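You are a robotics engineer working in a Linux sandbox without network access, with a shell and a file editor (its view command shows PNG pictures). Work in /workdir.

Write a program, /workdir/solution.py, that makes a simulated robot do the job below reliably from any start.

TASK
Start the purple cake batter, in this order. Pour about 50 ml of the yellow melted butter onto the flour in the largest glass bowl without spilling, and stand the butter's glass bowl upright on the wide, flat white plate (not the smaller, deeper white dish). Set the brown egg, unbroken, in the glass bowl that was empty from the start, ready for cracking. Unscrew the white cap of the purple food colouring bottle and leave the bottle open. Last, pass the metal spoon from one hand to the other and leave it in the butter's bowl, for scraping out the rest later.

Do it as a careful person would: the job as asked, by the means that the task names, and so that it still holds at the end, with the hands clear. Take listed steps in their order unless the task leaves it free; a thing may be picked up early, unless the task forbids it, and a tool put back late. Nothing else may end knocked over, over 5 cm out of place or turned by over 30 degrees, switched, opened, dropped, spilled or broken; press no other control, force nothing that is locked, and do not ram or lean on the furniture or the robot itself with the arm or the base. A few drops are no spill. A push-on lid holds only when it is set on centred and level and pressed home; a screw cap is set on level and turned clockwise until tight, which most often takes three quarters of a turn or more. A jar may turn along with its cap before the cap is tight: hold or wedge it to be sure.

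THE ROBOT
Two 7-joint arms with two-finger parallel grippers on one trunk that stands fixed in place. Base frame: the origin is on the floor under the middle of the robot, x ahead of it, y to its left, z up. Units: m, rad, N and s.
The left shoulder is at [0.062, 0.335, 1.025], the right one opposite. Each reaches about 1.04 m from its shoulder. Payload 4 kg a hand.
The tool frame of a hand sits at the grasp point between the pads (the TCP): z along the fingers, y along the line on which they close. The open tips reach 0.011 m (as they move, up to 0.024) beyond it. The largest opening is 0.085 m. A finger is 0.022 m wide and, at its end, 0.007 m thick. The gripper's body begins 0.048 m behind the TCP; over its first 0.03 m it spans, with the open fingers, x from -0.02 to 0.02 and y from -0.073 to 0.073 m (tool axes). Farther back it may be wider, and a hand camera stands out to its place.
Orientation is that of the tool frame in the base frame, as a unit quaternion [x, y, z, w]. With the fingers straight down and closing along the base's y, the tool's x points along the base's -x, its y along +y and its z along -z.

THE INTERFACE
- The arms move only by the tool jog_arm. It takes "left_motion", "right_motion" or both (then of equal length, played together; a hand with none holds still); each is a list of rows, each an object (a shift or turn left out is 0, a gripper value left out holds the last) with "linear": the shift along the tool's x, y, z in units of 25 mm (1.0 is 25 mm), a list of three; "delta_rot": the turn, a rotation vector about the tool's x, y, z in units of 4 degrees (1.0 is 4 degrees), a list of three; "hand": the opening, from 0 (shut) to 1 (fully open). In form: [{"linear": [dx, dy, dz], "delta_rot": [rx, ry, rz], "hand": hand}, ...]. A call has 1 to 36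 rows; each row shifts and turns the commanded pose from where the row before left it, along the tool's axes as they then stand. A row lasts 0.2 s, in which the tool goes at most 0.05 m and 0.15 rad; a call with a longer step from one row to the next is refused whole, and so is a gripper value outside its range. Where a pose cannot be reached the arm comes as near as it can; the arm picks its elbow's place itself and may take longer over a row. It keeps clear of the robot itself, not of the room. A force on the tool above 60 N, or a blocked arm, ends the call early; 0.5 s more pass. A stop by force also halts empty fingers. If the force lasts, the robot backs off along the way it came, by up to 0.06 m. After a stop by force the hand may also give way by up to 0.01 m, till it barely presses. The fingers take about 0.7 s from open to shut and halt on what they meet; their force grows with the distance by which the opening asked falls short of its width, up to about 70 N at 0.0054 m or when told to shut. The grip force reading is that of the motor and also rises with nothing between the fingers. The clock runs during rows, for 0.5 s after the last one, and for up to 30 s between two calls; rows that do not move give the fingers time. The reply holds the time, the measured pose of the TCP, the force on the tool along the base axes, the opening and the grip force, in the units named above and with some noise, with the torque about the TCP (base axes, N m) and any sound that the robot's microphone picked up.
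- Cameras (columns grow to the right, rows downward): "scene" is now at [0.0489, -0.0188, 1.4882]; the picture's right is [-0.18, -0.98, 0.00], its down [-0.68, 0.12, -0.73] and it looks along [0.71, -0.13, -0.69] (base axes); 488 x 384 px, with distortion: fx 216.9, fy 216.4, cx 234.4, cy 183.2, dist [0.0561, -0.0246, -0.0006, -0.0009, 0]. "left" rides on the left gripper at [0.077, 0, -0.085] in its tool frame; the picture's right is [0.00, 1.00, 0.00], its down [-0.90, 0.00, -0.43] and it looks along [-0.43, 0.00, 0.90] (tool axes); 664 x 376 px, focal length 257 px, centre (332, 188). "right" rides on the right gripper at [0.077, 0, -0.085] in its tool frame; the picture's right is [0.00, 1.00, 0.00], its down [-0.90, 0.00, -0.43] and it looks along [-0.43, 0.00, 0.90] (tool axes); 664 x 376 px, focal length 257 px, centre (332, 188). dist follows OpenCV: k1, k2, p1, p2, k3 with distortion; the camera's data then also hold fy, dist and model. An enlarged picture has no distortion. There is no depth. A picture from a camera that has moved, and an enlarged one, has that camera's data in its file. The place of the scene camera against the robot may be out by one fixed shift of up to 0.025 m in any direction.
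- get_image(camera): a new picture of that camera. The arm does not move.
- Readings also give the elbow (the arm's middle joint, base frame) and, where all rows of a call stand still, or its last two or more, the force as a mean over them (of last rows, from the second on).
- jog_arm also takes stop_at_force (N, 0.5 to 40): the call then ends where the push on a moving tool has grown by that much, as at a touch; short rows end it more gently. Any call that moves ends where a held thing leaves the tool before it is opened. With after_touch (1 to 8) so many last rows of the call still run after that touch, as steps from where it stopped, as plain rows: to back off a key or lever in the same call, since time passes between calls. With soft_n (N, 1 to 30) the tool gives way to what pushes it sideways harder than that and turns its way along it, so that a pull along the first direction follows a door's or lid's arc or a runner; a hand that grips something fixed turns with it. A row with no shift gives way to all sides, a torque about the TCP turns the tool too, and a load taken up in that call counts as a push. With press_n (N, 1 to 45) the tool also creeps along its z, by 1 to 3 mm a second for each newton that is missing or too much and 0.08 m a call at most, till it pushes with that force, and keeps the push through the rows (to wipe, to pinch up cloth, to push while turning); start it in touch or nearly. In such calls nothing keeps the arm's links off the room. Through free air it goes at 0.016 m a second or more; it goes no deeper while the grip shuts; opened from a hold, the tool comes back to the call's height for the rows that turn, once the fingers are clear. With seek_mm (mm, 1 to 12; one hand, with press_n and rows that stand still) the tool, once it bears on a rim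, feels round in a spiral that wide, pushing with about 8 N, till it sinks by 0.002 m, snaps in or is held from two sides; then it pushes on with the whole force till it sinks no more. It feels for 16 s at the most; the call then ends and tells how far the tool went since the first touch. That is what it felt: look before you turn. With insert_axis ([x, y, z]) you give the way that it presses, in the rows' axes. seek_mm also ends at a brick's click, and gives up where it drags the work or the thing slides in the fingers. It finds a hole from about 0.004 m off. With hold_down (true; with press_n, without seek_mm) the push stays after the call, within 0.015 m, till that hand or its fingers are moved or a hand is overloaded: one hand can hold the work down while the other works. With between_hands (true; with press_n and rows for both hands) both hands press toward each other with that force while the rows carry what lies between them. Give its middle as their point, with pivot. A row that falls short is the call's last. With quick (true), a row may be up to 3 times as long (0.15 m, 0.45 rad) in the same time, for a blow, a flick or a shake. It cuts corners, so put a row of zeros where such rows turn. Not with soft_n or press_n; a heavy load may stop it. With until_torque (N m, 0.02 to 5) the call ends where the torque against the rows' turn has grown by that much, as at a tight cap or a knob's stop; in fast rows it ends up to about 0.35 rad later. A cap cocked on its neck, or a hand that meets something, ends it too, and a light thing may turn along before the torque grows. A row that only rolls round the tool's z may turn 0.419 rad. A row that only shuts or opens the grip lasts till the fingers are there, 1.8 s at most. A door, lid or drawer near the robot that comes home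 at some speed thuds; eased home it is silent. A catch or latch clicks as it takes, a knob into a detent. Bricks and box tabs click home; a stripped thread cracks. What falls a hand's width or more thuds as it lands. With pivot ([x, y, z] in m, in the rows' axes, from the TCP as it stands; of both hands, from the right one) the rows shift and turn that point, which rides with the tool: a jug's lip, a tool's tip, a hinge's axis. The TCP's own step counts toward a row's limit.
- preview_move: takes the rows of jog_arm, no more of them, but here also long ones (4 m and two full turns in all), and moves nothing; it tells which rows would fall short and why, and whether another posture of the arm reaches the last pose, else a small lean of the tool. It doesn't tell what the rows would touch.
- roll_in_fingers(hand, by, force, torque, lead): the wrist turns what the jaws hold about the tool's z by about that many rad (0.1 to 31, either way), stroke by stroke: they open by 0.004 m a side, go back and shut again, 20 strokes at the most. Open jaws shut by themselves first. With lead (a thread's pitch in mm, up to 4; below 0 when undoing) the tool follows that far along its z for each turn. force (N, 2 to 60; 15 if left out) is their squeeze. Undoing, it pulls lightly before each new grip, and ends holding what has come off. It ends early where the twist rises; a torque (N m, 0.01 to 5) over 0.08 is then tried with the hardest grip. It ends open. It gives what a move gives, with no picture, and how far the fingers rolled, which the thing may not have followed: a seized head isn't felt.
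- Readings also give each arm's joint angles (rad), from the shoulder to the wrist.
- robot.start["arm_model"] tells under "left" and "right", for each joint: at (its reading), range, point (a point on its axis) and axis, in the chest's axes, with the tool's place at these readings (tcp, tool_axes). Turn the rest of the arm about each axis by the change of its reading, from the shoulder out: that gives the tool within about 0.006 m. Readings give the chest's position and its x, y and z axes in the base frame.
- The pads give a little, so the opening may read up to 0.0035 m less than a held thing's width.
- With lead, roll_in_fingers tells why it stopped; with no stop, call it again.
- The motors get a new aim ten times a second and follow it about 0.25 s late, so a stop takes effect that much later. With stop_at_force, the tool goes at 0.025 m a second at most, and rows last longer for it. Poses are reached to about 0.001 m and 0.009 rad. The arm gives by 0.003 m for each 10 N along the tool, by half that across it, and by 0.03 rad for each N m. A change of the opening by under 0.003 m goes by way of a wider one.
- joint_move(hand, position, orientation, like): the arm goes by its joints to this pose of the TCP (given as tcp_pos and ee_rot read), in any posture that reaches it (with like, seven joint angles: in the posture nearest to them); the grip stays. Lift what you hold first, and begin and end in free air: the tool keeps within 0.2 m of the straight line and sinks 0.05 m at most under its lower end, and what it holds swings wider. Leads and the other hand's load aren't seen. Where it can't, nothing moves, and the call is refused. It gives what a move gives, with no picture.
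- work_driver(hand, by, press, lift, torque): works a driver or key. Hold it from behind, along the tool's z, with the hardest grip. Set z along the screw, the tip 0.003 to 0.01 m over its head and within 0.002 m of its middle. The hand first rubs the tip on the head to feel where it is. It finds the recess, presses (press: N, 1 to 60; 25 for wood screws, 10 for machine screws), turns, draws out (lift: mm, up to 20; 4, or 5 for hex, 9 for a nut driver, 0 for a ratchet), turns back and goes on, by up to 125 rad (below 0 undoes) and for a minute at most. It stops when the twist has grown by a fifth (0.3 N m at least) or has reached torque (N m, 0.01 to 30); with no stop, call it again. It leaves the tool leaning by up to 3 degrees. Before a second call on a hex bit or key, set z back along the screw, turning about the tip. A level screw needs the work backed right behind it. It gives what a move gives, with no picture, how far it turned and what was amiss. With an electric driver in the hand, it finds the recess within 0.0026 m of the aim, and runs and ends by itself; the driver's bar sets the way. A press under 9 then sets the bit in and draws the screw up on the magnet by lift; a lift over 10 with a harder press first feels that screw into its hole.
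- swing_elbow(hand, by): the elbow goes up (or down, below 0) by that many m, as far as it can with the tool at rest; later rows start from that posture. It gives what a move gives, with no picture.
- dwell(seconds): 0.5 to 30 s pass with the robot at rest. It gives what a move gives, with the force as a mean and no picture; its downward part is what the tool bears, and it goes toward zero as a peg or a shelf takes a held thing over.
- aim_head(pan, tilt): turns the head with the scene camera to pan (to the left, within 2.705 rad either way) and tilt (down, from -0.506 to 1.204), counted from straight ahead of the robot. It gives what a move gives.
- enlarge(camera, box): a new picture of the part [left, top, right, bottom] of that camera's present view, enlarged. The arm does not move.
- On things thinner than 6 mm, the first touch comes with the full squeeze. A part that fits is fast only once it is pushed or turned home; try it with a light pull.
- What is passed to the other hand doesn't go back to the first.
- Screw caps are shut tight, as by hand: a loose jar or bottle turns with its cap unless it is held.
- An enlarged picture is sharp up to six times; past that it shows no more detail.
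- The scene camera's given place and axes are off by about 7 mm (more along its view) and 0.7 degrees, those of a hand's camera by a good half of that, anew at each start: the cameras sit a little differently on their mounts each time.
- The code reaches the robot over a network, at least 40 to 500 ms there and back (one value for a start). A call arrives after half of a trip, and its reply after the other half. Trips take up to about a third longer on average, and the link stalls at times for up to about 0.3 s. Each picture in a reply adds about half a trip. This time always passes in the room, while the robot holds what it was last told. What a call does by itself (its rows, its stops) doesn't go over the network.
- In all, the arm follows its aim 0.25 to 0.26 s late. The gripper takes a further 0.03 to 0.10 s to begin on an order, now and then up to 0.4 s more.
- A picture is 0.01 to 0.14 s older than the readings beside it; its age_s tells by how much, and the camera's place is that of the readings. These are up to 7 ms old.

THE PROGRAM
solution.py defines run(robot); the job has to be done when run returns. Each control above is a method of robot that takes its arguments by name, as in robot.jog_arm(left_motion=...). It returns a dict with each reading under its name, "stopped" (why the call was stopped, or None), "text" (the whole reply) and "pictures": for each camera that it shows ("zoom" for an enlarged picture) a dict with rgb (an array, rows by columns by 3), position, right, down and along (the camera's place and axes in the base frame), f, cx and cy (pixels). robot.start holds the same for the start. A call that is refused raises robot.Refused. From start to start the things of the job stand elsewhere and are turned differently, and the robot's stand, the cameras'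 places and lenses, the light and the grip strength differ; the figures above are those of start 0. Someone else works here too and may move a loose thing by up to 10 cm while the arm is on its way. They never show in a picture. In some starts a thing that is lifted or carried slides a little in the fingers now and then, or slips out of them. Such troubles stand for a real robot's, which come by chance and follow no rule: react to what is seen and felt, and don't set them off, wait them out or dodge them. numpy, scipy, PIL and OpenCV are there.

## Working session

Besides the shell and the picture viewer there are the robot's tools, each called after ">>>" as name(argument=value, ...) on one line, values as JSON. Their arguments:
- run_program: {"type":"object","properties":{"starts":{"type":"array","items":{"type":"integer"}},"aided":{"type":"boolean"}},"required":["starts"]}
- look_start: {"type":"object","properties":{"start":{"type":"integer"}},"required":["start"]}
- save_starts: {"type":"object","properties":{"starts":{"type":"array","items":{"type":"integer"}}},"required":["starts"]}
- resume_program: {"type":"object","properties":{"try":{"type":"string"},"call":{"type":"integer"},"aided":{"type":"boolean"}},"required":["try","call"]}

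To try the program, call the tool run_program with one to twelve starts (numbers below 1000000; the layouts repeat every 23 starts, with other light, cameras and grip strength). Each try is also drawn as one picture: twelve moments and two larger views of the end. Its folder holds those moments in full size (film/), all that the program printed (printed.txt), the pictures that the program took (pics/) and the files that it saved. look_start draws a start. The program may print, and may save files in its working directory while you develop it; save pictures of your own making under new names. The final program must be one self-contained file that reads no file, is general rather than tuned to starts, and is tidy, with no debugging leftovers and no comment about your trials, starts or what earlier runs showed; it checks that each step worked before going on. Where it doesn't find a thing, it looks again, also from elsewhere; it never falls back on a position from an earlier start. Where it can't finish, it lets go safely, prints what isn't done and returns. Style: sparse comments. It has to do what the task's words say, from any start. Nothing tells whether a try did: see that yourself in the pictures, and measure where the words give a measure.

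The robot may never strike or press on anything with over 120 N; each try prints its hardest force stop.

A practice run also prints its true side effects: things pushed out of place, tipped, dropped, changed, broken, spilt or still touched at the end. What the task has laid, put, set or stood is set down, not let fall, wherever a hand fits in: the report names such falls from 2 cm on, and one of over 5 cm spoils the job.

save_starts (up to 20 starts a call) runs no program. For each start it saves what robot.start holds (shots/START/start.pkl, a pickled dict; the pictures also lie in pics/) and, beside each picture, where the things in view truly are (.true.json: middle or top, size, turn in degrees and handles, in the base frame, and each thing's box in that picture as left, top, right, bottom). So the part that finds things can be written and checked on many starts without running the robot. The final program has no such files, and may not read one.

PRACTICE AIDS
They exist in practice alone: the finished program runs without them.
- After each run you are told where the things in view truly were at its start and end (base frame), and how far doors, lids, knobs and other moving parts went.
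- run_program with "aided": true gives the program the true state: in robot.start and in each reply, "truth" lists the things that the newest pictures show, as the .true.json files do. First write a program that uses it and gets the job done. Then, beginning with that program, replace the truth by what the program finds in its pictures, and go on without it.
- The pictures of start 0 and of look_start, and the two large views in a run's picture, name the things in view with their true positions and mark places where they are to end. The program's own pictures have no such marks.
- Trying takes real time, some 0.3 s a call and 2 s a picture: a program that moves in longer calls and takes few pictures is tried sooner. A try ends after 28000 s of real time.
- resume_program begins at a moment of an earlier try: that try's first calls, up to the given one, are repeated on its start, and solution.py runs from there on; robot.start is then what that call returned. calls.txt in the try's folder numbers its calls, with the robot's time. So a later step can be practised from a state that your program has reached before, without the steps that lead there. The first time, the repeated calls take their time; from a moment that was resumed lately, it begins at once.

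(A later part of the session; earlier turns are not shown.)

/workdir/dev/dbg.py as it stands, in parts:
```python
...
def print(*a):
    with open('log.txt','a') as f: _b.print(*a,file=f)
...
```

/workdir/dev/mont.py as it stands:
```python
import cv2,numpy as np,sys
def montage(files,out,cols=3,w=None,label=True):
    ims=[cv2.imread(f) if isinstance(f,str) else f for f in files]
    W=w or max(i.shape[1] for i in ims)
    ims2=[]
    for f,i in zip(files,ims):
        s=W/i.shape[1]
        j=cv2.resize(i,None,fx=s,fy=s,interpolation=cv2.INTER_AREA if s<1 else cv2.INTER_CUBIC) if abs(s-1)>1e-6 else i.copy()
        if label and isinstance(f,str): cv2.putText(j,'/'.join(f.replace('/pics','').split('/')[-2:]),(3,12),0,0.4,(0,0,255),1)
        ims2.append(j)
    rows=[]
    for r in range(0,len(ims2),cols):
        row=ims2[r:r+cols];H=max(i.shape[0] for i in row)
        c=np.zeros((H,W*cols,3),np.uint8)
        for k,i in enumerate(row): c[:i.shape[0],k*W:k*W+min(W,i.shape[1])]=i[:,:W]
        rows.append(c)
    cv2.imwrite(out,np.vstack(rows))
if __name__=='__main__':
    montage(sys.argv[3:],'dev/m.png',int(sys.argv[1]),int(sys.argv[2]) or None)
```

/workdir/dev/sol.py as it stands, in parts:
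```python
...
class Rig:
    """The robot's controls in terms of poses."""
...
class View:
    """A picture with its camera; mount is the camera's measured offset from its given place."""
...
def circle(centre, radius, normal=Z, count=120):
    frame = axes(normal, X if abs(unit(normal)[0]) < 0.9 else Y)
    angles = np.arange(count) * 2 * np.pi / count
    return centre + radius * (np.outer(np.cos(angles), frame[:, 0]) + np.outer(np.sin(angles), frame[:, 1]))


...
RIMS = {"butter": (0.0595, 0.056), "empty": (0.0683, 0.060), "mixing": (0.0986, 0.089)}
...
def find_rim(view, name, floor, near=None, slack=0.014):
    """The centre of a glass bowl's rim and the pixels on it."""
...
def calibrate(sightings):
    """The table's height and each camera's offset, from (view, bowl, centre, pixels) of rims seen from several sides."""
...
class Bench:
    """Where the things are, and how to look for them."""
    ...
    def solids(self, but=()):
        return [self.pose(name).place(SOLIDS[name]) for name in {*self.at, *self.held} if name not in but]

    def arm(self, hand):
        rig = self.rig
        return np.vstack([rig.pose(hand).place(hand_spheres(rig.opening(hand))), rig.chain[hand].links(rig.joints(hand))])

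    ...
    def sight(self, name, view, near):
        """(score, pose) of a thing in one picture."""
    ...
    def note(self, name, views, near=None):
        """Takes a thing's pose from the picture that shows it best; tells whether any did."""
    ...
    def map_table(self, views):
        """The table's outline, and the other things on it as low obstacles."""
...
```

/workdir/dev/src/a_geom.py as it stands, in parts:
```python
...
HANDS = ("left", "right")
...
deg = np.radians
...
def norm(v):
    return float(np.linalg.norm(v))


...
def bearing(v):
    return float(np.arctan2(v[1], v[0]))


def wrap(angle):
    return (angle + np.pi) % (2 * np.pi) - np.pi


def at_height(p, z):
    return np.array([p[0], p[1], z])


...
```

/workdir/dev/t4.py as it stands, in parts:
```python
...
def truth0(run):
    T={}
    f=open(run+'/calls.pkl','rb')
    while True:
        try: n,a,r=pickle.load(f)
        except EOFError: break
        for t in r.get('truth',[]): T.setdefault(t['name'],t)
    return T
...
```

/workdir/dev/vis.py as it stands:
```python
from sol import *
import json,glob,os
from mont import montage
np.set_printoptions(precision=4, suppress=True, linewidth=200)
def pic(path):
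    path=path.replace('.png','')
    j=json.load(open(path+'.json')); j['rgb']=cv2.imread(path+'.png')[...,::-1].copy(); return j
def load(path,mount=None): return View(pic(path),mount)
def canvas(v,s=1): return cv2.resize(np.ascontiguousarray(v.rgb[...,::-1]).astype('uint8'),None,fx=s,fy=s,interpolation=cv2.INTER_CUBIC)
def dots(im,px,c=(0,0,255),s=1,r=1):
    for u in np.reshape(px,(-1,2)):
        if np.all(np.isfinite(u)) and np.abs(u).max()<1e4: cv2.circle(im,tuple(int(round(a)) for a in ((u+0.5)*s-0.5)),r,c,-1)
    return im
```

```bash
                planned, grasp = grasp, nearest([g for _, g in grasps(bench.pose(name))], grasp)
                shift, twist = planned.gap(grasp)
                print("TAKE", name, here, seen, round(shift, 4), round(twist, 3))
                if there is None:
                    if shift < 0.007 and twist < 0.15:
                        rig.grip(hand, shut)
                        return
                elif shift > 0.025 or twist > 0.3 or not (seen or bench.locate(name, "scene")):
                    break
                elif there:
                    rig.move(hand, grasp.backed(here), grasp.backed(there), speed=0.1)
                else:
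                    if shift > 0.002:
                        rig.move(hand, grasp.backed(here), speed=0.05)
                    if rig.feel(hand, grasp, 4, speed=0.025):
                        break
            rig.move(hand, rig.pose(hand).backed(max(0, (rig.pose(hand).p - start.p) @ start.R[:, 2])), speed=0.1)
        raise Trouble(f"the {name} could not be taken")

    def lift(self, hand, name, height):
        rig = self.rig
        if not rig.gripping(hand):
            raise Trouble(f"the fingers missed the {name}")
        self.bench.pick_up(hand, name)
        rig.move(hand, rig.pose(hand).shifted(height * Z), speed=0.08, ease=2)

    def check_load(self, hand):
        """Makes sure that the hand still holds its thing, and sees how, where that matters."""
        name = self.bench.load(hand)
        if name == "spoon":
            held = self.bench.locate(name, "scene", hand) or self.rig.gripping(hand)
        else:
            held = self.rig.gripping(hand)
            if held and name == "butter":
                self.bench.locate(name, hand, hand)
        if not held:
            raise Trouble(f"the {name} slipped out")

    def set_down(self, hand, target, places, rise, width):
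        """Lowers the held thing by touch and lets go; places() gives (preference, its pose) on or in the target."""
        rig, bench = self.rig, self.bench
        name = bench.load(hand)

        def tools():
            return [(cost, place @ bench.held[name][1].inverse()) for cost, place in places()]

        for attempt in range(4):
            if target:
                self.find(target, *((hand, "scene") if attempt else ("scene", hand)))
            options = [(cost, [tool.shifted(rise * Z), tool.shifted(0.012 * Z)]) for cost, tool in tools()]
            planned = self.planner.go(hand, options, [target, "plate"])[1].shifted(-0.012 * Z)
            self.check_load(hand)
            if target and not bench.locate(target, hand, "scene"):
                continue
            down = nearest([tool for _, tool in tools()], planned)
            print("PUT", name, down.gap(planned))
            if down.gap(planned)[0] > 0.03:
                continue
            if down.gap(planned)[0] > 0.002 or down.gap(planned)[1] > 0.02:
                rig.move(hand, down.shifted(rise * Z), speed=0.06, spin=0.3)
            touched = rig.feel(hand, down.shifted(0.012 * Z), 2, speed=0.025) or rig.feel(hand, down.shifted(-0.015 * Z), 2, speed=0.009)
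            print("TOUCH", touched, rig.pose(hand).p[2] - down.p[2], rig.state["stopped"])
            if touched and rig.pose(hand).p[2] < down.p[2] + 0.025:
                self.let_go(hand, width)
                return
            rig.move(hand, down.shifted(rise * Z), speed=0.06)
        raise Trouble(f"the {name} could not be set down")

    def let_go(self, hand, width, back=0.08):
        rig, name = self.rig, self.bench.load(hand)
        if name:
            self.bench.put_down(name)
        rig.grip(hand, width)
        rig.move(hand, rig.pose(hand).backed(back), speed=0.08)

    def free_spots(self, name, near, room):
        """Upright poses on bare table round a point, the nearest preferred."""
        bench = self.bench
        others = np.vstack([bench.clutter, *bench.solids([name])])
        spots = []
        for distance in (0, 0.07, 0.1, 0.14, 0.19):
            for point in circle(at_height(near, bench.table), distance, count=12 if distance else 1):
                free = clearance(np.array([[*point + 0.01 * Z, 0]]), others)
                if free > room and distance_outside(point[None, :2], bench.edge)[0] < -room:
                    spots.append((4 * distance + shortfall(free, room + 0.06) * 4, point))
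        return sorted(spots, key=lambda s: s[0])[:8]


# ---------------------------------------------------------------- the job

POUR_ML = 50
THREAD_PITCH = 0.003
STROKE = deg(100)
SPOON_SLOPE = deg(30)


class Job(Hands):

    def __init__(self, robot):
        super().__init__(robot)
        self.butter_at_first = None
        self.taker = None

    # The butter

    def hold_bowl(self):
        """Pinches the rim on the hand's own side, with the pads flat on the wall."""
        rig, bench = self.rig, self.bench
        if "butter" in bench.held:
            return bench.held["butter"][0]
        hand = self.nearer("butter")
        radius, height = RIMS["butter"]
        far = norm((bench.pose("mixing").p - rig.chain[hand].shoulder)[:2])
        lean = float(np.interp(far, (0.75, 0.9), (deg(15), deg(38))))

        def grasps(bowl):
            for swing, side in itertools.product(np.arange(-1.2, 1.3, 0.3), (SIDE[hand], -SIDE[hand])):
                yaw = rig.away(hand, bowl.p) + swing
                R = turn(-side * deg(14) * heading(yaw)) @ downward(yaw, lean)
                rim = bowl.p + (height + 0.002) * Z + radius * heading(yaw + side * np.pi / 2)
                yield 0.5 * abs(swing) + (side != SIDE[hand]), Pose(rim, R)

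        self.take(hand, "butter", grasps, 0.035)
        if rig.gripping(hand):
            bench.locate("butter", hand)
        self.lift(hand, "butter", 0.05)
        return hand

    def bowl_facing(self, hand, point, yaw):
        """The level pose of the held bowl with its foot at this point and the hand's camera toward yaw."""
        bowl = self.bench.held["butter"][1]
        return upright(point, point[2], yaw - bearing(bowl.R.T @ X))

    def butter_left(self, hand):
        bench = self.bench
        for attempt in range(3):
            self.check_load(hand)
            bowl = bench.pose("butter")
            if attempt or angle_between(bowl.R[:, 2], Z) > deg(2.5):
                level = self.bowl_facing(hand, bowl.p + 0.015 * attempt * Z, bearing(self.rig.pose(hand).R[:, 0]) + 0.2 * attempt)
                self.rig.move(hand, level @ bench.held["butter"][1].inverse(), speed=0.06, spin=0.3)
                self.check_load(hand)
            bowl = bench.pose("butter")
            ml = gauge_butter(bench.view(hand, "butter", bowl.p + 0.015 * Z, 0.06), bowl)
            print("BUTTER", ml)
            if ml is not None:
                return ml
        raise Trouble("the butter's level is not to be seen")

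    def tip(self, hand, tilt, safe):
        """Tilts the bowl toward the hand over the flour and back; up to the safe tilt nothing runs out."""
        rig, bench = self.rig, self.bench
        radius, height = RIMS["butter"]

        def tilted(yaw, short, angle):
            mixing = bench.pose("mixing").p
            under_lip = max(0.012, height * np.cos(angle) - 0.028 * np.sin(angle))
            lip = mixing + (RIMS["mixing"][1] + 0.02 + under_lip) * Z - short * heading(yaw)
            level = self.bowl_facing(hand, lip + radius * heading(yaw) - height * Z, yaw)
            return level.turned(-angle * heading(yaw + np.pi / 2), lip) @ bench.held["butter"][1].inverse()

        for _ in range(4):
            self.find("mixing", "scene", hand)
            mixing = bench.pose("mixing")
            ways = {(rig.away(hand, mixing.p) + swing, short): 0.4 * abs(swing + 0.2 * SIDE[hand]) + 25 * short
                    for swing in np.arange(-0.9, 1, 0.3) for short in (0, 0.015, 0.03)}
            options = [(cost, [tilted(*way, a) for a in np.linspace(safe, tilt, 3)]) for way, cost in ways.items()]
            chosen = self.planner.go(hand, options, ["mixing"])
            way = next(way for way, (_, poses) in zip(ways, options) if poses is chosen)
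            self.check_load(hand)
            if bench.locate("mixing", "scene", hand) and mixing.gap(bench.pose("mixing"))[0] < 0.025:
                break
        else:
            raise Trouble("the mixing bowl does not stay in sight")
        path = [tilted(*way, a) for a in np.linspace(safe, tilt, 6)]
        try:
            rig.move(hand, *path, speed=0.05, spin=0.17)
            rig.wait(4)
        finally:
            rig.glide(hand, *path[::-1], speed=0.08, spin=0.35)
        rig.wait(0.7)

    def pour_butter(self):
        bench = self.bench
        hand = self.hold_bowl()
        rest = bench.pose("butter").p
        left = self.butter_left(hand)
        self.butter_at_first = self.butter_at_first or left
        wanted = self.butter_at_first - POUR_ML
        tilt = tilt_that_leaves(wanted)
        for _ in range(4):
            if left < wanted + 5:
                return
            self.tip(hand, tilt, tilt_that_leaves(left) - deg(17))
            yaw = bearing(self.rig.pose(hand).R[:, 0])
            levels = [(abs(swing) + 8 * rise, self.bowl_facing(hand, rest + rise * Z, yaw + swing))
                      for swing in (0, -0.4, 0.4) for rise in (0.02, 0.06)]
            self.planner.go(hand, [(cost, [bowl @ bench.held["butter"][1].inverse()]) for cost, bowl in levels])
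            left = self.butter_left(hand)
            tilt += tilt_that_leaves(wanted) - tilt_that_leaves(left)
        if left > wanted + 8:
            raise Trouble("too little butter has run out")

    def stand_bowl(self):
        rig, bench = self.rig, self.bench
        hand = self.hold_bowl()
        yaw = bearing(rig.pose(hand).R[:, 0])

        def places():
            return [(0.4 * abs(swing), self.bowl_facing(hand, bench.pose("plate").p + PLATE_FLOOR * Z, yaw + swing))
                    for swing in np.arange(-1.5, 1.6, 0.3)]

        self.set_down(hand, "plate", places, 0.045, 0.035)
        self.find("butter", hand, "scene")
        if not bench.stands_in(bench.pose("butter").p, "plate", 0.035):
            raise Trouble("the butter's bowl does not stand on the plate")
        self.planner.park(hand)

    # The egg

    def egg_in_bowl(self, *cameras):
        self.find("empty", *cameras)
        self.find("egg", *cameras)
        return self.bench.stands_in(self.bench.pose("egg").p, "empty", 0.055)

    def set_egg(self):
        rig, bench = self.rig, self.bench
        hand = self.nearer("empty")

        def grasps(egg):
            away, standing = rig.away(hand, egg.p), egg.R[2, 2] > 0.9
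            yaws = away + np.arange(-1.8, 1.9, 0.45) if standing else bearing(egg.R[:, 2]) + np.array([0, np.pi])
            for yaw, lean in itertools.product(yaws, (0.15, 0.4, 0.6)):
                R = turn(-lean * heading(away + np.pi / 2)) @ downward(yaw) if standing else downward(yaw, lean)
                yield 0.3 * abs(wrap(yaw - away)) + 3 * (lean - 0.15), Pose(egg.p, R).backed(0.0085)

        def places():
            egg = bench.pose("egg")
            rise = EGG_WIDTH / 2 + abs(egg.R[2, 2]) * (EGG_LENGTH - EGG_WIDTH - 0.004) / 2
            return [(0.3 * abs(swing), Pose(bench.pose("empty").p + (BOWL_FLOOR + rise) * Z, turn(swing * Z) @ egg.R))
                    for swing in np.arange(-2.0, 2.1, 0.4)]

        if "egg" not in bench.held:
            if self.planner.scatter and self.egg_in_bowl("scene", hand):
                return
            self.take(hand, "egg", grasps, 0.075, EGG_WIDTH - 0.003)
            self.lift(hand, "egg", 0.04)
        self.set_down(hand, "empty", places, RIMS["empty"][1] + 0.022, EGG_WIDTH + 0.012)
        rig.grip(hand, FULL_OPENING)
        if not self.egg_in_bowl(hand, "scene"):
            raise Trouble("the egg is not in its bowl")
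        self.planner.park(hand)

    # The bottle

    def unscrew(self, hand):
        """Turns the cap stroke by stroke till a light pull takes it off."""
        rig, bench = self.rig, self.bench
        cap = bench.pose("bottle").p + CAP_FOOT * Z
        middle = cap + 0.009 * Z
        options = []
        for swing, lean in itertools.product(np.arange(-1.5, 1.6, 0.3), (0, 0.2, 0.4)):
            grasp = Pose(middle, downward(rig.away(hand, cap) + swing, lean)).backed(0.015 + 0.008 * lean)
            arc = [grasp.turned(a * Z, cap) for a in np.linspace(-STROKE / 2, STROKE / 2, 9)]
            options.append((0.3 * abs(swing) + 6 * lean, [arc[0].shifted(0.035 * Z), *arc, arc[-1].shifted(0.03 * Z)]))
        rig.grip(hand, 0.042)
        arc = self.planner.go(hand, options, ["bottle"])[1:-1]
        if rig.feel(hand, arc[0], 4, speed=0.025):
            raise Trouble("the fingers met the cap")
        for stroke in range(9):
            turned = (stroke + np.linspace(0, 1, len(arc))) * STROKE
            path = [pose.shifted(min(a / (2 * np.pi), 1) * THREAD_PITCH * Z) for pose, a in zip(arc, turned)]
            if stroke:
                rig.move(hand, *path[::-1])
            rig.grip(hand, 0)
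            if not rig.gripping(hand):
                raise Trouble("the fingers missed the cap")
            rig.move(hand, *path[1:], spin=0.55)
            if turned[-1] > np.pi and not rig.feel(hand, path[-1].shifted(0.018 * Z), 5):
                bench.held["cap"] = (hand, path[-1].inverse() @ upright(cap, cap[2] + path[-1].p[2] - arc[-1].p[2]))
                rig.move(hand, path[-1].shifted(0.035 * Z), speed=0.06)
                return
            rig.grip(hand, 0.038)
        raise Trouble("the cap does not come off")

    def open_bottle(self):
        rig, bench = self.rig, self.bench
        self.find("bottle", "scene")
        turner = self.nearer("bottle")
        holder = OTHER[turner]

        def grasps(bottle):
            for swing, lean in itertools.product(deg(np.arange(10, 121, 10)), deg(np.array([78, 70]))):
                R = downward(-SIDE[holder] * swing, lean)
                yield 0.8 * abs(swing - deg(60)) + 8 * (deg(78) - lean), Pose(bottle.p + 0.051 * Z, R).backed(0.006)

        def places():
            cap = bench.pose("cap")
            return [(cost + 0.3 * abs(swing), Pose(spot, turn(swing * Z) @ cap.R)) for cost, spot in spots for swing in (0, -0.9)]

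        self.planner.park(turner)
        self.take(holder, "bottle", grasps, 0.07, hover=0.1)
        if not rig.gripping(holder):
            raise Trouble("the fingers missed the bottle")
        tool = rig.pose(holder)
        bench.at["bottle"] = bench.at["bottle"].shifted(-(tool.inverse() @ bench.at["bottle"]).p[1] * tool.R[:, 1])
        self.unscrew(turner)
        if whiteness(bench.view(holder), bench.pose("bottle").p + CAP_FOOT * Z) > 0.5:
            raise Trouble("the cap is still on the bottle")
        bench.capped = False
        spots = self.free_spots("cap", bench.pose("bottle").p, 0.04)
        self.set_down(turner, None, places, 0.04, 0.045)
        self.planner.park(turner)
        self.let_go(holder, 0.07)
        self.find("bottle", holder, "scene")
        self.planner.park(holder)

    # The spoon

    def hold_spoon(self, hand, along):
        rig = self.rig

        def grasps(spoon):
            for flip, lean in itertools.product((0, np.pi), (0, -0.25, 0.25)):
                R = downward(bearing(spoon.R[:, 0]) + flip, lean)
                touch = spoon.apply(spoon_edge([along])[0] * [1, 0, 1])
                yield 0.2 * flip + 4 * abs(lean), Pose(touch, R).backed(0.027 + 0.011 * abs(lean) - touch[2] + spoon.p[2])

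        self.take(hand, "spoon", grasps, 0.035)
        self.lift(hand, "spoon", 0.04)

    @staticmethod
    def end_grasps(spoon):
        """From behind the handle's end, with the pads on its flat faces."""
        return [(0, spoon @ Pose(np.array([-0.075, 0, 0.0035]), axes(X + 0.11 * Z, side * Y))) for side in (1, -1)]

    def pass_spoon(self):
        rig, bench = self.rig, self.bench
        taker = self.nearer("butter")
        giver = OTHER[taker]
        if "spoon" not in bench.held:
            self.hold_spoon(giver, 0.01)
        rig.grip(taker, 0.045)
        options = []
        for x, y, rise, yaw in itertools.product((0.44, 0.52), (0.0, 0.1), (0.08, 0.13, 0.18), deg(np.array([90, 65]))):
            spoon = Pose(np.array([x, SIDE[giver] * y, bench.table + rise]), turn(SIDE[giver] * yaw * Z) @ turn(deg(25) * Y))
            reach = min(self.planner.own_cost(taker, [g.backed(0.1), g], ["spoon"])[0] for _, g in self.end_grasps(spoon))
            options.append((reach + 8 * rise + 2 * y + 0.5 * (np.pi / 2 - yaw), [spoon @ bench.held["spoon"][1].inverse()]))
        self.planner.go(giver, options)
        self.take(taker, "spoon", self.end_grasps, 0.045, camera="scene", hover=0.1)
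        gripped = rig.pose(taker)
        holds = rig.feel(taker, gripped.backed(0.012), 2.5)
        rig.move(taker, gripped, speed=0.03)
        if not holds:
            raise Trouble("the other hand missed the spoon")
        bench.pick_up(taker, "spoon")
        self.taker = taker
        self.let_go(giver, 0.035, back=0.06)
        self.planner.park(giver)

    def leave_spoon(self):
        rig, bench, hand = self.rig, self.bench, self.taker

        def places():
            bowl = bench.pose("butter").p
            for yaw in -SIDE[hand] * deg(np.arange(-60, 121, 15)):
                R = turn(yaw * Z) @ turn(SPOON_SLOPE * Y)
                yield 0.5 * abs(yaw + SIDE[hand] * deg(65)), Pose(bowl + 0.016 * heading(yaw) + 0.005 * Z - R @ [0.08, 0, 0.001], R)

        if "spoon" not in bench.held:
            self.hold_spoon(hand, -0.05)
        self.check_load(hand)
        self.set_down(hand, "butter", places, RIMS["butter"][1] + 0.02, 0.045)
        self.planner.park(hand)
        bowl, spoon = bench.pose("butter").p, bench.pose("spoon")
        view = bench.view("scene", point=spoon.p, half=0.14)
        frame = Pose(bowl, axes(spoon.R[:, 0], spoon.R[:, 1]))
        rests = [spoon.turned(-a * spoon.R[:, 1], bowl) for a in (0, 0.06, 0.12)]
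        if not any(match_spoon(view, rest, frame, (0.015, 0.021, 0.45)) for rest in rests):
            raise Trouble("the spoon is not in the butter's bowl")

    # The whole

    def recover(self):
        """Forgets what has slipped out, and draws empty hands back."""
        rig, bench = self.rig, self.bench
        for hand in HANDS:
            name = bench.load(hand)
            if name:
                try:
                    self.check_load(hand)
                    continue
                except Trouble:
                    bench.put_down(name)
                    bench.at[name] = upright(bench.at[name].p, bench.table)
            rig.grip(hand, min(rig.opening(hand) + 0.025, FULL_OPENING))
            if rig.pose(hand).p[2] < bench.table + 0.16:
                rig.glide(hand, rig.pose(hand).backed(0.07), speed=0.08)

    def give_up(self):
        """Sets down what the hands still hold and draws them clear."""
        bench = self.bench
        for hand in HANDS:
            name = bench.load(hand)
            try:
                if name:
                    pose = self.bowl_facing(hand, bench.pose(name).p, bearing(self.rig.pose(hand).R[:, 0])) if name == "butter" else bench.pose(name)
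                    solid = pose.place(SOLIDS[name])
                    depth = pose.p[2] - np.min(solid[:, 2] - solid[:, 3])
                    spots = self.free_spots(name, pose.p, 0.07)
                    self.set_down(hand, None, lambda: [(cost, Pose(spot + depth * Z, pose.R)) for cost, spot in spots], 0.06,
                                  self.rig.opening(hand) + 0.025)
                self.planner.park(hand)
            except Trouble as trouble:
                print(f"The {hand} hand could not be cleared: {trouble}")

    def do(self):
        steps = [("find the things", self.survey), ("pour the butter", self.pour_butter),
                 ("stand its bowl on the plate", self.stand_bowl), ("set the egg in the empty bowl", self.set_egg),
                 ("open the bottle", self.open_bottle), ("pass the spoon", self.pass_spoon),
                 ("leave the spoon in the butter's bowl", self.leave_spoon)]
        for done, (title, step) in enumerate(steps):
            for attempt in range(4):
                self.planner.scatter = 0.7 * attempt
                try:
                    step()
                    break
                except Trouble as trouble:
                    print(f"Trying to {title}: {trouble}")
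                    self.recover()
            else:
                self.give_up()
                print("Not done:", "; ".join(title for title, _ in steps[done:]))
                return
        print("All done.")


def run(robot):
    Job(robot).do()
EOF
cd .. && python3 dev/build.py && cd dev && python3 - <<'EOF'
from vis import *
print(butter_under(0.035), [ (a,round(butter_under(0,deg(a)),1)) for a in range(30,75,5)], np.degrees(tilt_that_leaves(30)))
EOF
```

```text
built 1648 lines
81.69364771883224 [(30, 120.9), (35, 89.0), (40, 63.9), (45, 44.5), (50, 29.6), (55, 18.2), (60, 9.9), (65, 4.4), (70, 1.3)] 49.83492859141352
```

```bash
cd /workdir/dev && wc -l src/* && cat > replay.py <<'EOF'
# recorded runs: pictures with the robot's state at that moment
from vis import *
import pickle
class Dummy:
    class Refused(Exception): pass
    def __init__(self,start): self.start=start
START=pickle.load(open('/workdir/shots/0/start.pkl','rb'))
def calls(run):
    f=open(run+'/calls.pkl','rb')
    while True:
        try: yield pickle.load(f)
        except EOFError: return
def shots(run):
    """(file, camera, rig, truth so far) for each picture taken"""
    rig=Rig(Dummy(START)); T={}
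    files=[f for f in sorted(glob.glob(run+'/pics/*.png')) if not os.path.basename(f).startswith('000_')]
    k=0
    for n,a,r in calls(run):
        rig.state.update(r)
        for t in r.get('truth',[]): T[t['name']]=t
        if n in('get_image','enlarge'):
            if k<len(files): yield files[k],a['camera'],rig,dict(T)
            k+=1
def masked(f,cam,rig,mount=None,extra=()):
    b=Bench(rig)
    return View(pic(f),mount,cam,np.vstack([b.arm(h) for h in HANDS]+list(extra)))
def tint(v,s=1):
    im=canvas(v,s); m=cv2.resize(v.unhidden,None,fx=s,fy=s)<0.5
    cs,_=cv2.findContours(m.astype('uint8'),cv2.RETR_LIST,cv2.CHAIN_APPROX_NONE); cv2.drawContours(im,cs,-1,(0,0,255),1); return im
N={'butter':'glass butter bowl','empty':'spare glass bowl','mixing':'large glass mixing bowl','plate':'side plate','egg':'egg','bottle':'food colouring bottle','spoon':'spoon','cap':'bottle cap'}
if __name__=='__main__':
    ims=[tint(masked(f,cam,rig)) for f,cam,rig,T in shots('../runs/008_start3')]
    ims.append(next(tint(masked(f,cam,rig)) for f,cam,rig,T in shots('../runs/008_start1')))
    montage(ims[:12],'m.png',3,600)
EOF
python3 replay.py
cat > t5.py <<'EOF'
from replay import *
from t4 import truth0
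import time,sys
ims=[]
for s in map(int,sys.argv[1:]):
    run=f'../runs/008_start{s}';T=truth0(run);views=[]
    for f,cam,rig,_ in shots(run):
        if f.endswith('scene.png'): continue
        v=masked(f,cam,rig); v.f=f; views.append(v)
    sights=[];t=time.time()
    for v in views:
        for n in RIMS:
            r=find_rim(v,n,0.85,slack=0.04 if v.name=='scene' else 0.016)
            if r:
                e=r[0]-at_height(T[N[n]]['centre'],0.85+RIMS[n][1])
                if norm(e)>0.06: print('  FALSE',v.f[-14:],n,r[0],len(r[1]))
                else: sights.append((v,n,*r))
    t1=time.time();b=Bench(rig); b.table,b.mounts=calibrate(sights)
    print(s,len(sights),'table',round(b.table,4),round(t1-t,1),round(time.time()-t1,1))
    views=[View(v.picture,b.mounts[v.name],v.name,v.spheres) for v in views]
    for v in views:
        o=[];t=time.time()
        for n in ('plate','butter','empty','mixing','egg','bottle','spoon'):
            r=b.sight(n,v,None)
            if r: o.append(f"{n}{np.round(1000*(r[1].p[:2]-T[N[n]]['centre'][:2])).astype(int)}({r[0]:.2f})"+(' LYING' if n=='egg' and r[1].R[2,2]<0.9 else '')+(f" {np.degrees(wrap(bearing(r[1].R[:,0])-deg(T['spoon']['yaw']))):.0f}deg" if n=='spoon' else ''))
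        print('   ',v.name,*o,f'{time.time()-t:.1f}s')
    sv=[v for v in views if v.name=='scene']
    for n in ('plate','butter','empty','mixing','egg','bottle','spoon'): b.note(n,sv)
    b.map_table(sv)
    pickle.dump((b.clutter,b.edge),open(f'clutter{s}.pkl','wb'))
    im=np.full((400,640,3),255,np.uint8); P=lambda p:(int((0.8-p[1])*400),int((1.15-p[0])*400))
    for p in b.clutter: cv2.circle(im,P(p),5,(0,0,0),1)
    for so in b.solids():
        for p in so: cv2.circle(im,P(p),int(p[3]*400),(200,0,0),1)
    cv2.polylines(im,[np.array([P(p) for p in b.edge])],True,(0,150,0)); ims.append(im)
montage(ims,'m2.png',3,600)
EOF
python3 t5.py 1 2 5 8 10
```

```text
  224 src/a_geom.py
   98 src/b_rig.py
  249 src/c_view.py
  304 src/d_things.py
  234 src/e_bench.py
  539 src/f_job.py
 1648 total
1 13 table 0.8508 19.5 0.7
    left egg[0 1](0.74) spoon[2 1](0.62) -1deg 2.5s
    left empty[ 1 -1](120.00) mixing[0 0](120.00) egg[ 1 -2](0.78) bottle[1 0](0.92) 3.5s
    left empty[0 0](57.00) egg[ 1 -1](0.81) 2.2s
    left empty[0 0](88.00) egg[2 0](0.78) 2.2s
    right plate[ 1 -2](1.50) spoon[ 2 -1](0.82) 1deg 1.8s
    right plate[1 2](1.17) butter[0 0](120.00) mixing[0 0](116.00) bottle[ 1 -1](0.94) 1.8s
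    right butter[0 0](120.00) 1.6s
    right plate[0 2](1.39) butter[0 0](79.00) spoon[ 2 -1](0.79) 2deg 1.9s
    right plate[1 1](1.27) butter[0 0](114.00) spoon[ 3 -1](0.57) 2deg 1.8s
    scene empty[ 0 -1](105.00) egg[5 3](1.00) LYING bottle[1 0](0.50) 1.9s
    scene mixing[1 0](95.00) egg[0 1](0.88) bottle[1 0](0.54) spoon[4 0](0.71) -0deg 2.1s
    scene plate[0 1](1.55) butter[0 0](120.00) mixing[1 0](56.00) spoon[4 0](0.63) -0deg 2.1s
2 15 table 0.8484 18.0 1.1
    left plate[0 0](1.13) egg[ 0 -1](1.08) spoon[-1 -3](0.83) 0deg 2.7s
    left butter[ 0 -1](71.00) empty[ 1 -1](120.00) mixing[ 1 -2](84.00) bottle[ 1 -2](0.87) spoon[-2 -4](0.66) -1deg 2.6s
    left plate[318 217](0.62) empty[ 1 -1](120.00) egg[ 0 -1](1.08) spoon[-2 -4](0.67) -0deg 2.4s
    left empty[ 1 -1](120.00) spoon[-2 -3](0.63) -0deg 2.2s
    right plate[ 0 -2](1.40) egg[ 1 -3](0.95) bottle[-1 -3](0.70) spoon[ 0 -5](0.68) -2deg 1.9s
    right plate[0 2](1.14) butter[-1 -1](120.00) mixing[ 1 -1](98.00) bottle[1 0](0.98) 2.0s
    right butter[-1 -1](120.00) 1.6s
    right plate[ 1 -1](1.26) butter[ 0 -1](119.00) egg[0 2](0.96) bottle[ 1 -1](0.97) 2.1s
    right plate[1 1](1.16) butter[ 0 -1](84.00) 2.6s
    scene empty[ 1 -1](120.00) egg[0 0](1.08) spoon[ 1 -1](0.78) -0deg 2.2s
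    scene plate[0 1](1.44) butter[ 0 -1](120.00) empty[ 1 -1](55.00) mixing[ 1 -1](77.00) egg[0 0](1.08) bottle[0 0](0.80) spoon[ 1 -1](0.80) -0deg 2.1s
    scene plate[0 0](1.67) butter[ 0 -1](120.00) bottle[0 0](0.76) 2.1s
5 17 table 0.8504 19.1 0.7
    left empty[-1 -1](73.00) egg[ 0 -2](1.01) spoon[-3 -4](0.83) 2deg 1.7s
    left butter[0 0](59.00) empty[-1 -1](92.00) mixing[ 0 -1](112.00) bottle[0 1](0.66) spoon[-2 -3](0.92) 0deg 1.8s
    left empty[-1 -1](63.00) mixing[ 0 -1](53.00) egg[ 0 -2](0.85) spoon[-3 -3](0.93) 1deg 2.1s
    left empty[-1 -1](82.00) egg[ 0 -2](0.74) 1.7s
    right plate[ 2 -1](1.44) spoon[ 0 -2](0.75) -1deg 1.7s
    right butter[0 0](120.00) mixing[0 0](115.00) spoon[ 0 -2](0.66) -1deg 1.8s
    right butter[0 0](108.00) 1.7s
    right plate[1 1](1.04) butter[0 0](120.00) bottle[1 0](0.80) spoon[-1 -2](0.79) -1deg 2.1s
    right plate[1 1](1.27) butter[0 0](97.00) bottle[0 0](0.74) 2.0s
    scene empty[-1 -1](120.00) mixing[0 0](51.00) egg[-1 -1](1.08) 1.8s
    scene butter[0 0](102.00) mixing[0 0](98.00) bottle[ 0 -1](0.86) spoon[-1 -2](0.64) 1deg 2.5s
    scene plate[ 0 -2](1.38) butter[0 0](102.00) bottle[ 1 -1](0.83) spoon[ 0 -3](0.77) 0deg 2.7s
8 18 table 0.8496 18.6 1.1
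    left empty[1 1](81.00) egg[1 0](1.08) bottle[0 0](0.97) spoon[1 2](0.90) 0deg 2.7s
    left butter[0 1](93.00) empty[1 1](99.00) mixing[1 0](116.00) 2.4s
    left plate[312 358](0.51) empty[1 1](120.00) egg[2 0](0.90) spoon[1 2](0.88) 1deg 2.9s
    left empty[1 1](120.00) spoon[1 3](0.76) 2deg 2.6s
    right plate[0 1](1.43) bottle[ 1 -1](0.97) spoon[1 2](0.81) 1deg 2.5s
    right butter[0 0](120.00) mixing[1 0](117.00) 4.2s
    right butter[0 0](120.00) 2.3s
    right plate[ 0 -2](1.28) butter[0 0](105.00) 4.4s
    right plate[0 2](1.33) butter[0 0](77.00) 3.6s
    scene empty[1 1](120.00) mixing[1 0](59.00) egg[1 2](1.08) spoon[2 4](0.66) -1deg 2.3s
    scene butter[0 0](120.00) empty[1 1](52.00) mixing[1 0](112.00) bottle[1 1](0.77) spoon[2 4](0.66) -1deg 2.8s
    scene plate[1 1](1.38) butter[0 0](120.00) mixing[1 0](59.00) 2.4s
10 15 table 0.8496 20.0 0.5
    left egg[-1 -1](1.08) spoon[-2  1](0.89) 1deg 1.9s
    left empty[-1  0](110.00) mixing[ 0 -1](83.00) egg[ 0 -1](1.08) bottle[0 2](0.83) 2.4s
    left empty[-1  0](88.00) egg[0 0](1.08) spoon[-3  1](0.78) 3deg 2.3s
    left empty[-1  0](104.00) egg[ 0 -1](1.08) 1.7s
    right plate[ 1 -4](1.31) spoon[-3 -2](0.70) -1deg 1.7s
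    right butter[ 0 -1](120.00) mixing[ 0 -1](120.00) 1.9s
    right butter[ 0 -1](120.00) 1.8s
    right plate[0 1](1.08) butter[ 0 -1](103.00) mixing[ 0 -1](100.00) bottle[ 1 -1](0.76) spoon[-2  0](0.81) -2deg 1.8s
    right plate[1 0](1.11) butter[-1 -1](120.00) bottle[ 0 -1](0.74) 1.9s
    scene empty[-1  0](119.00) egg[-1 -1](1.08) spoon[-2  0](0.83) 0deg 2.2s
    scene butter[-1 -1](62.00) mixing[ 0 -2](90.00) egg[-1  0](1.08) bottle[ 0 -1](0.79) spoon[-2  0](0.76) -0deg 3.0s
    scene plate[ 0 -2](1.34) butter[ 0 -1](118.00) mixing[ 0 -2](89.00) bottle[ 0 -1](0.77) 2.4s
```

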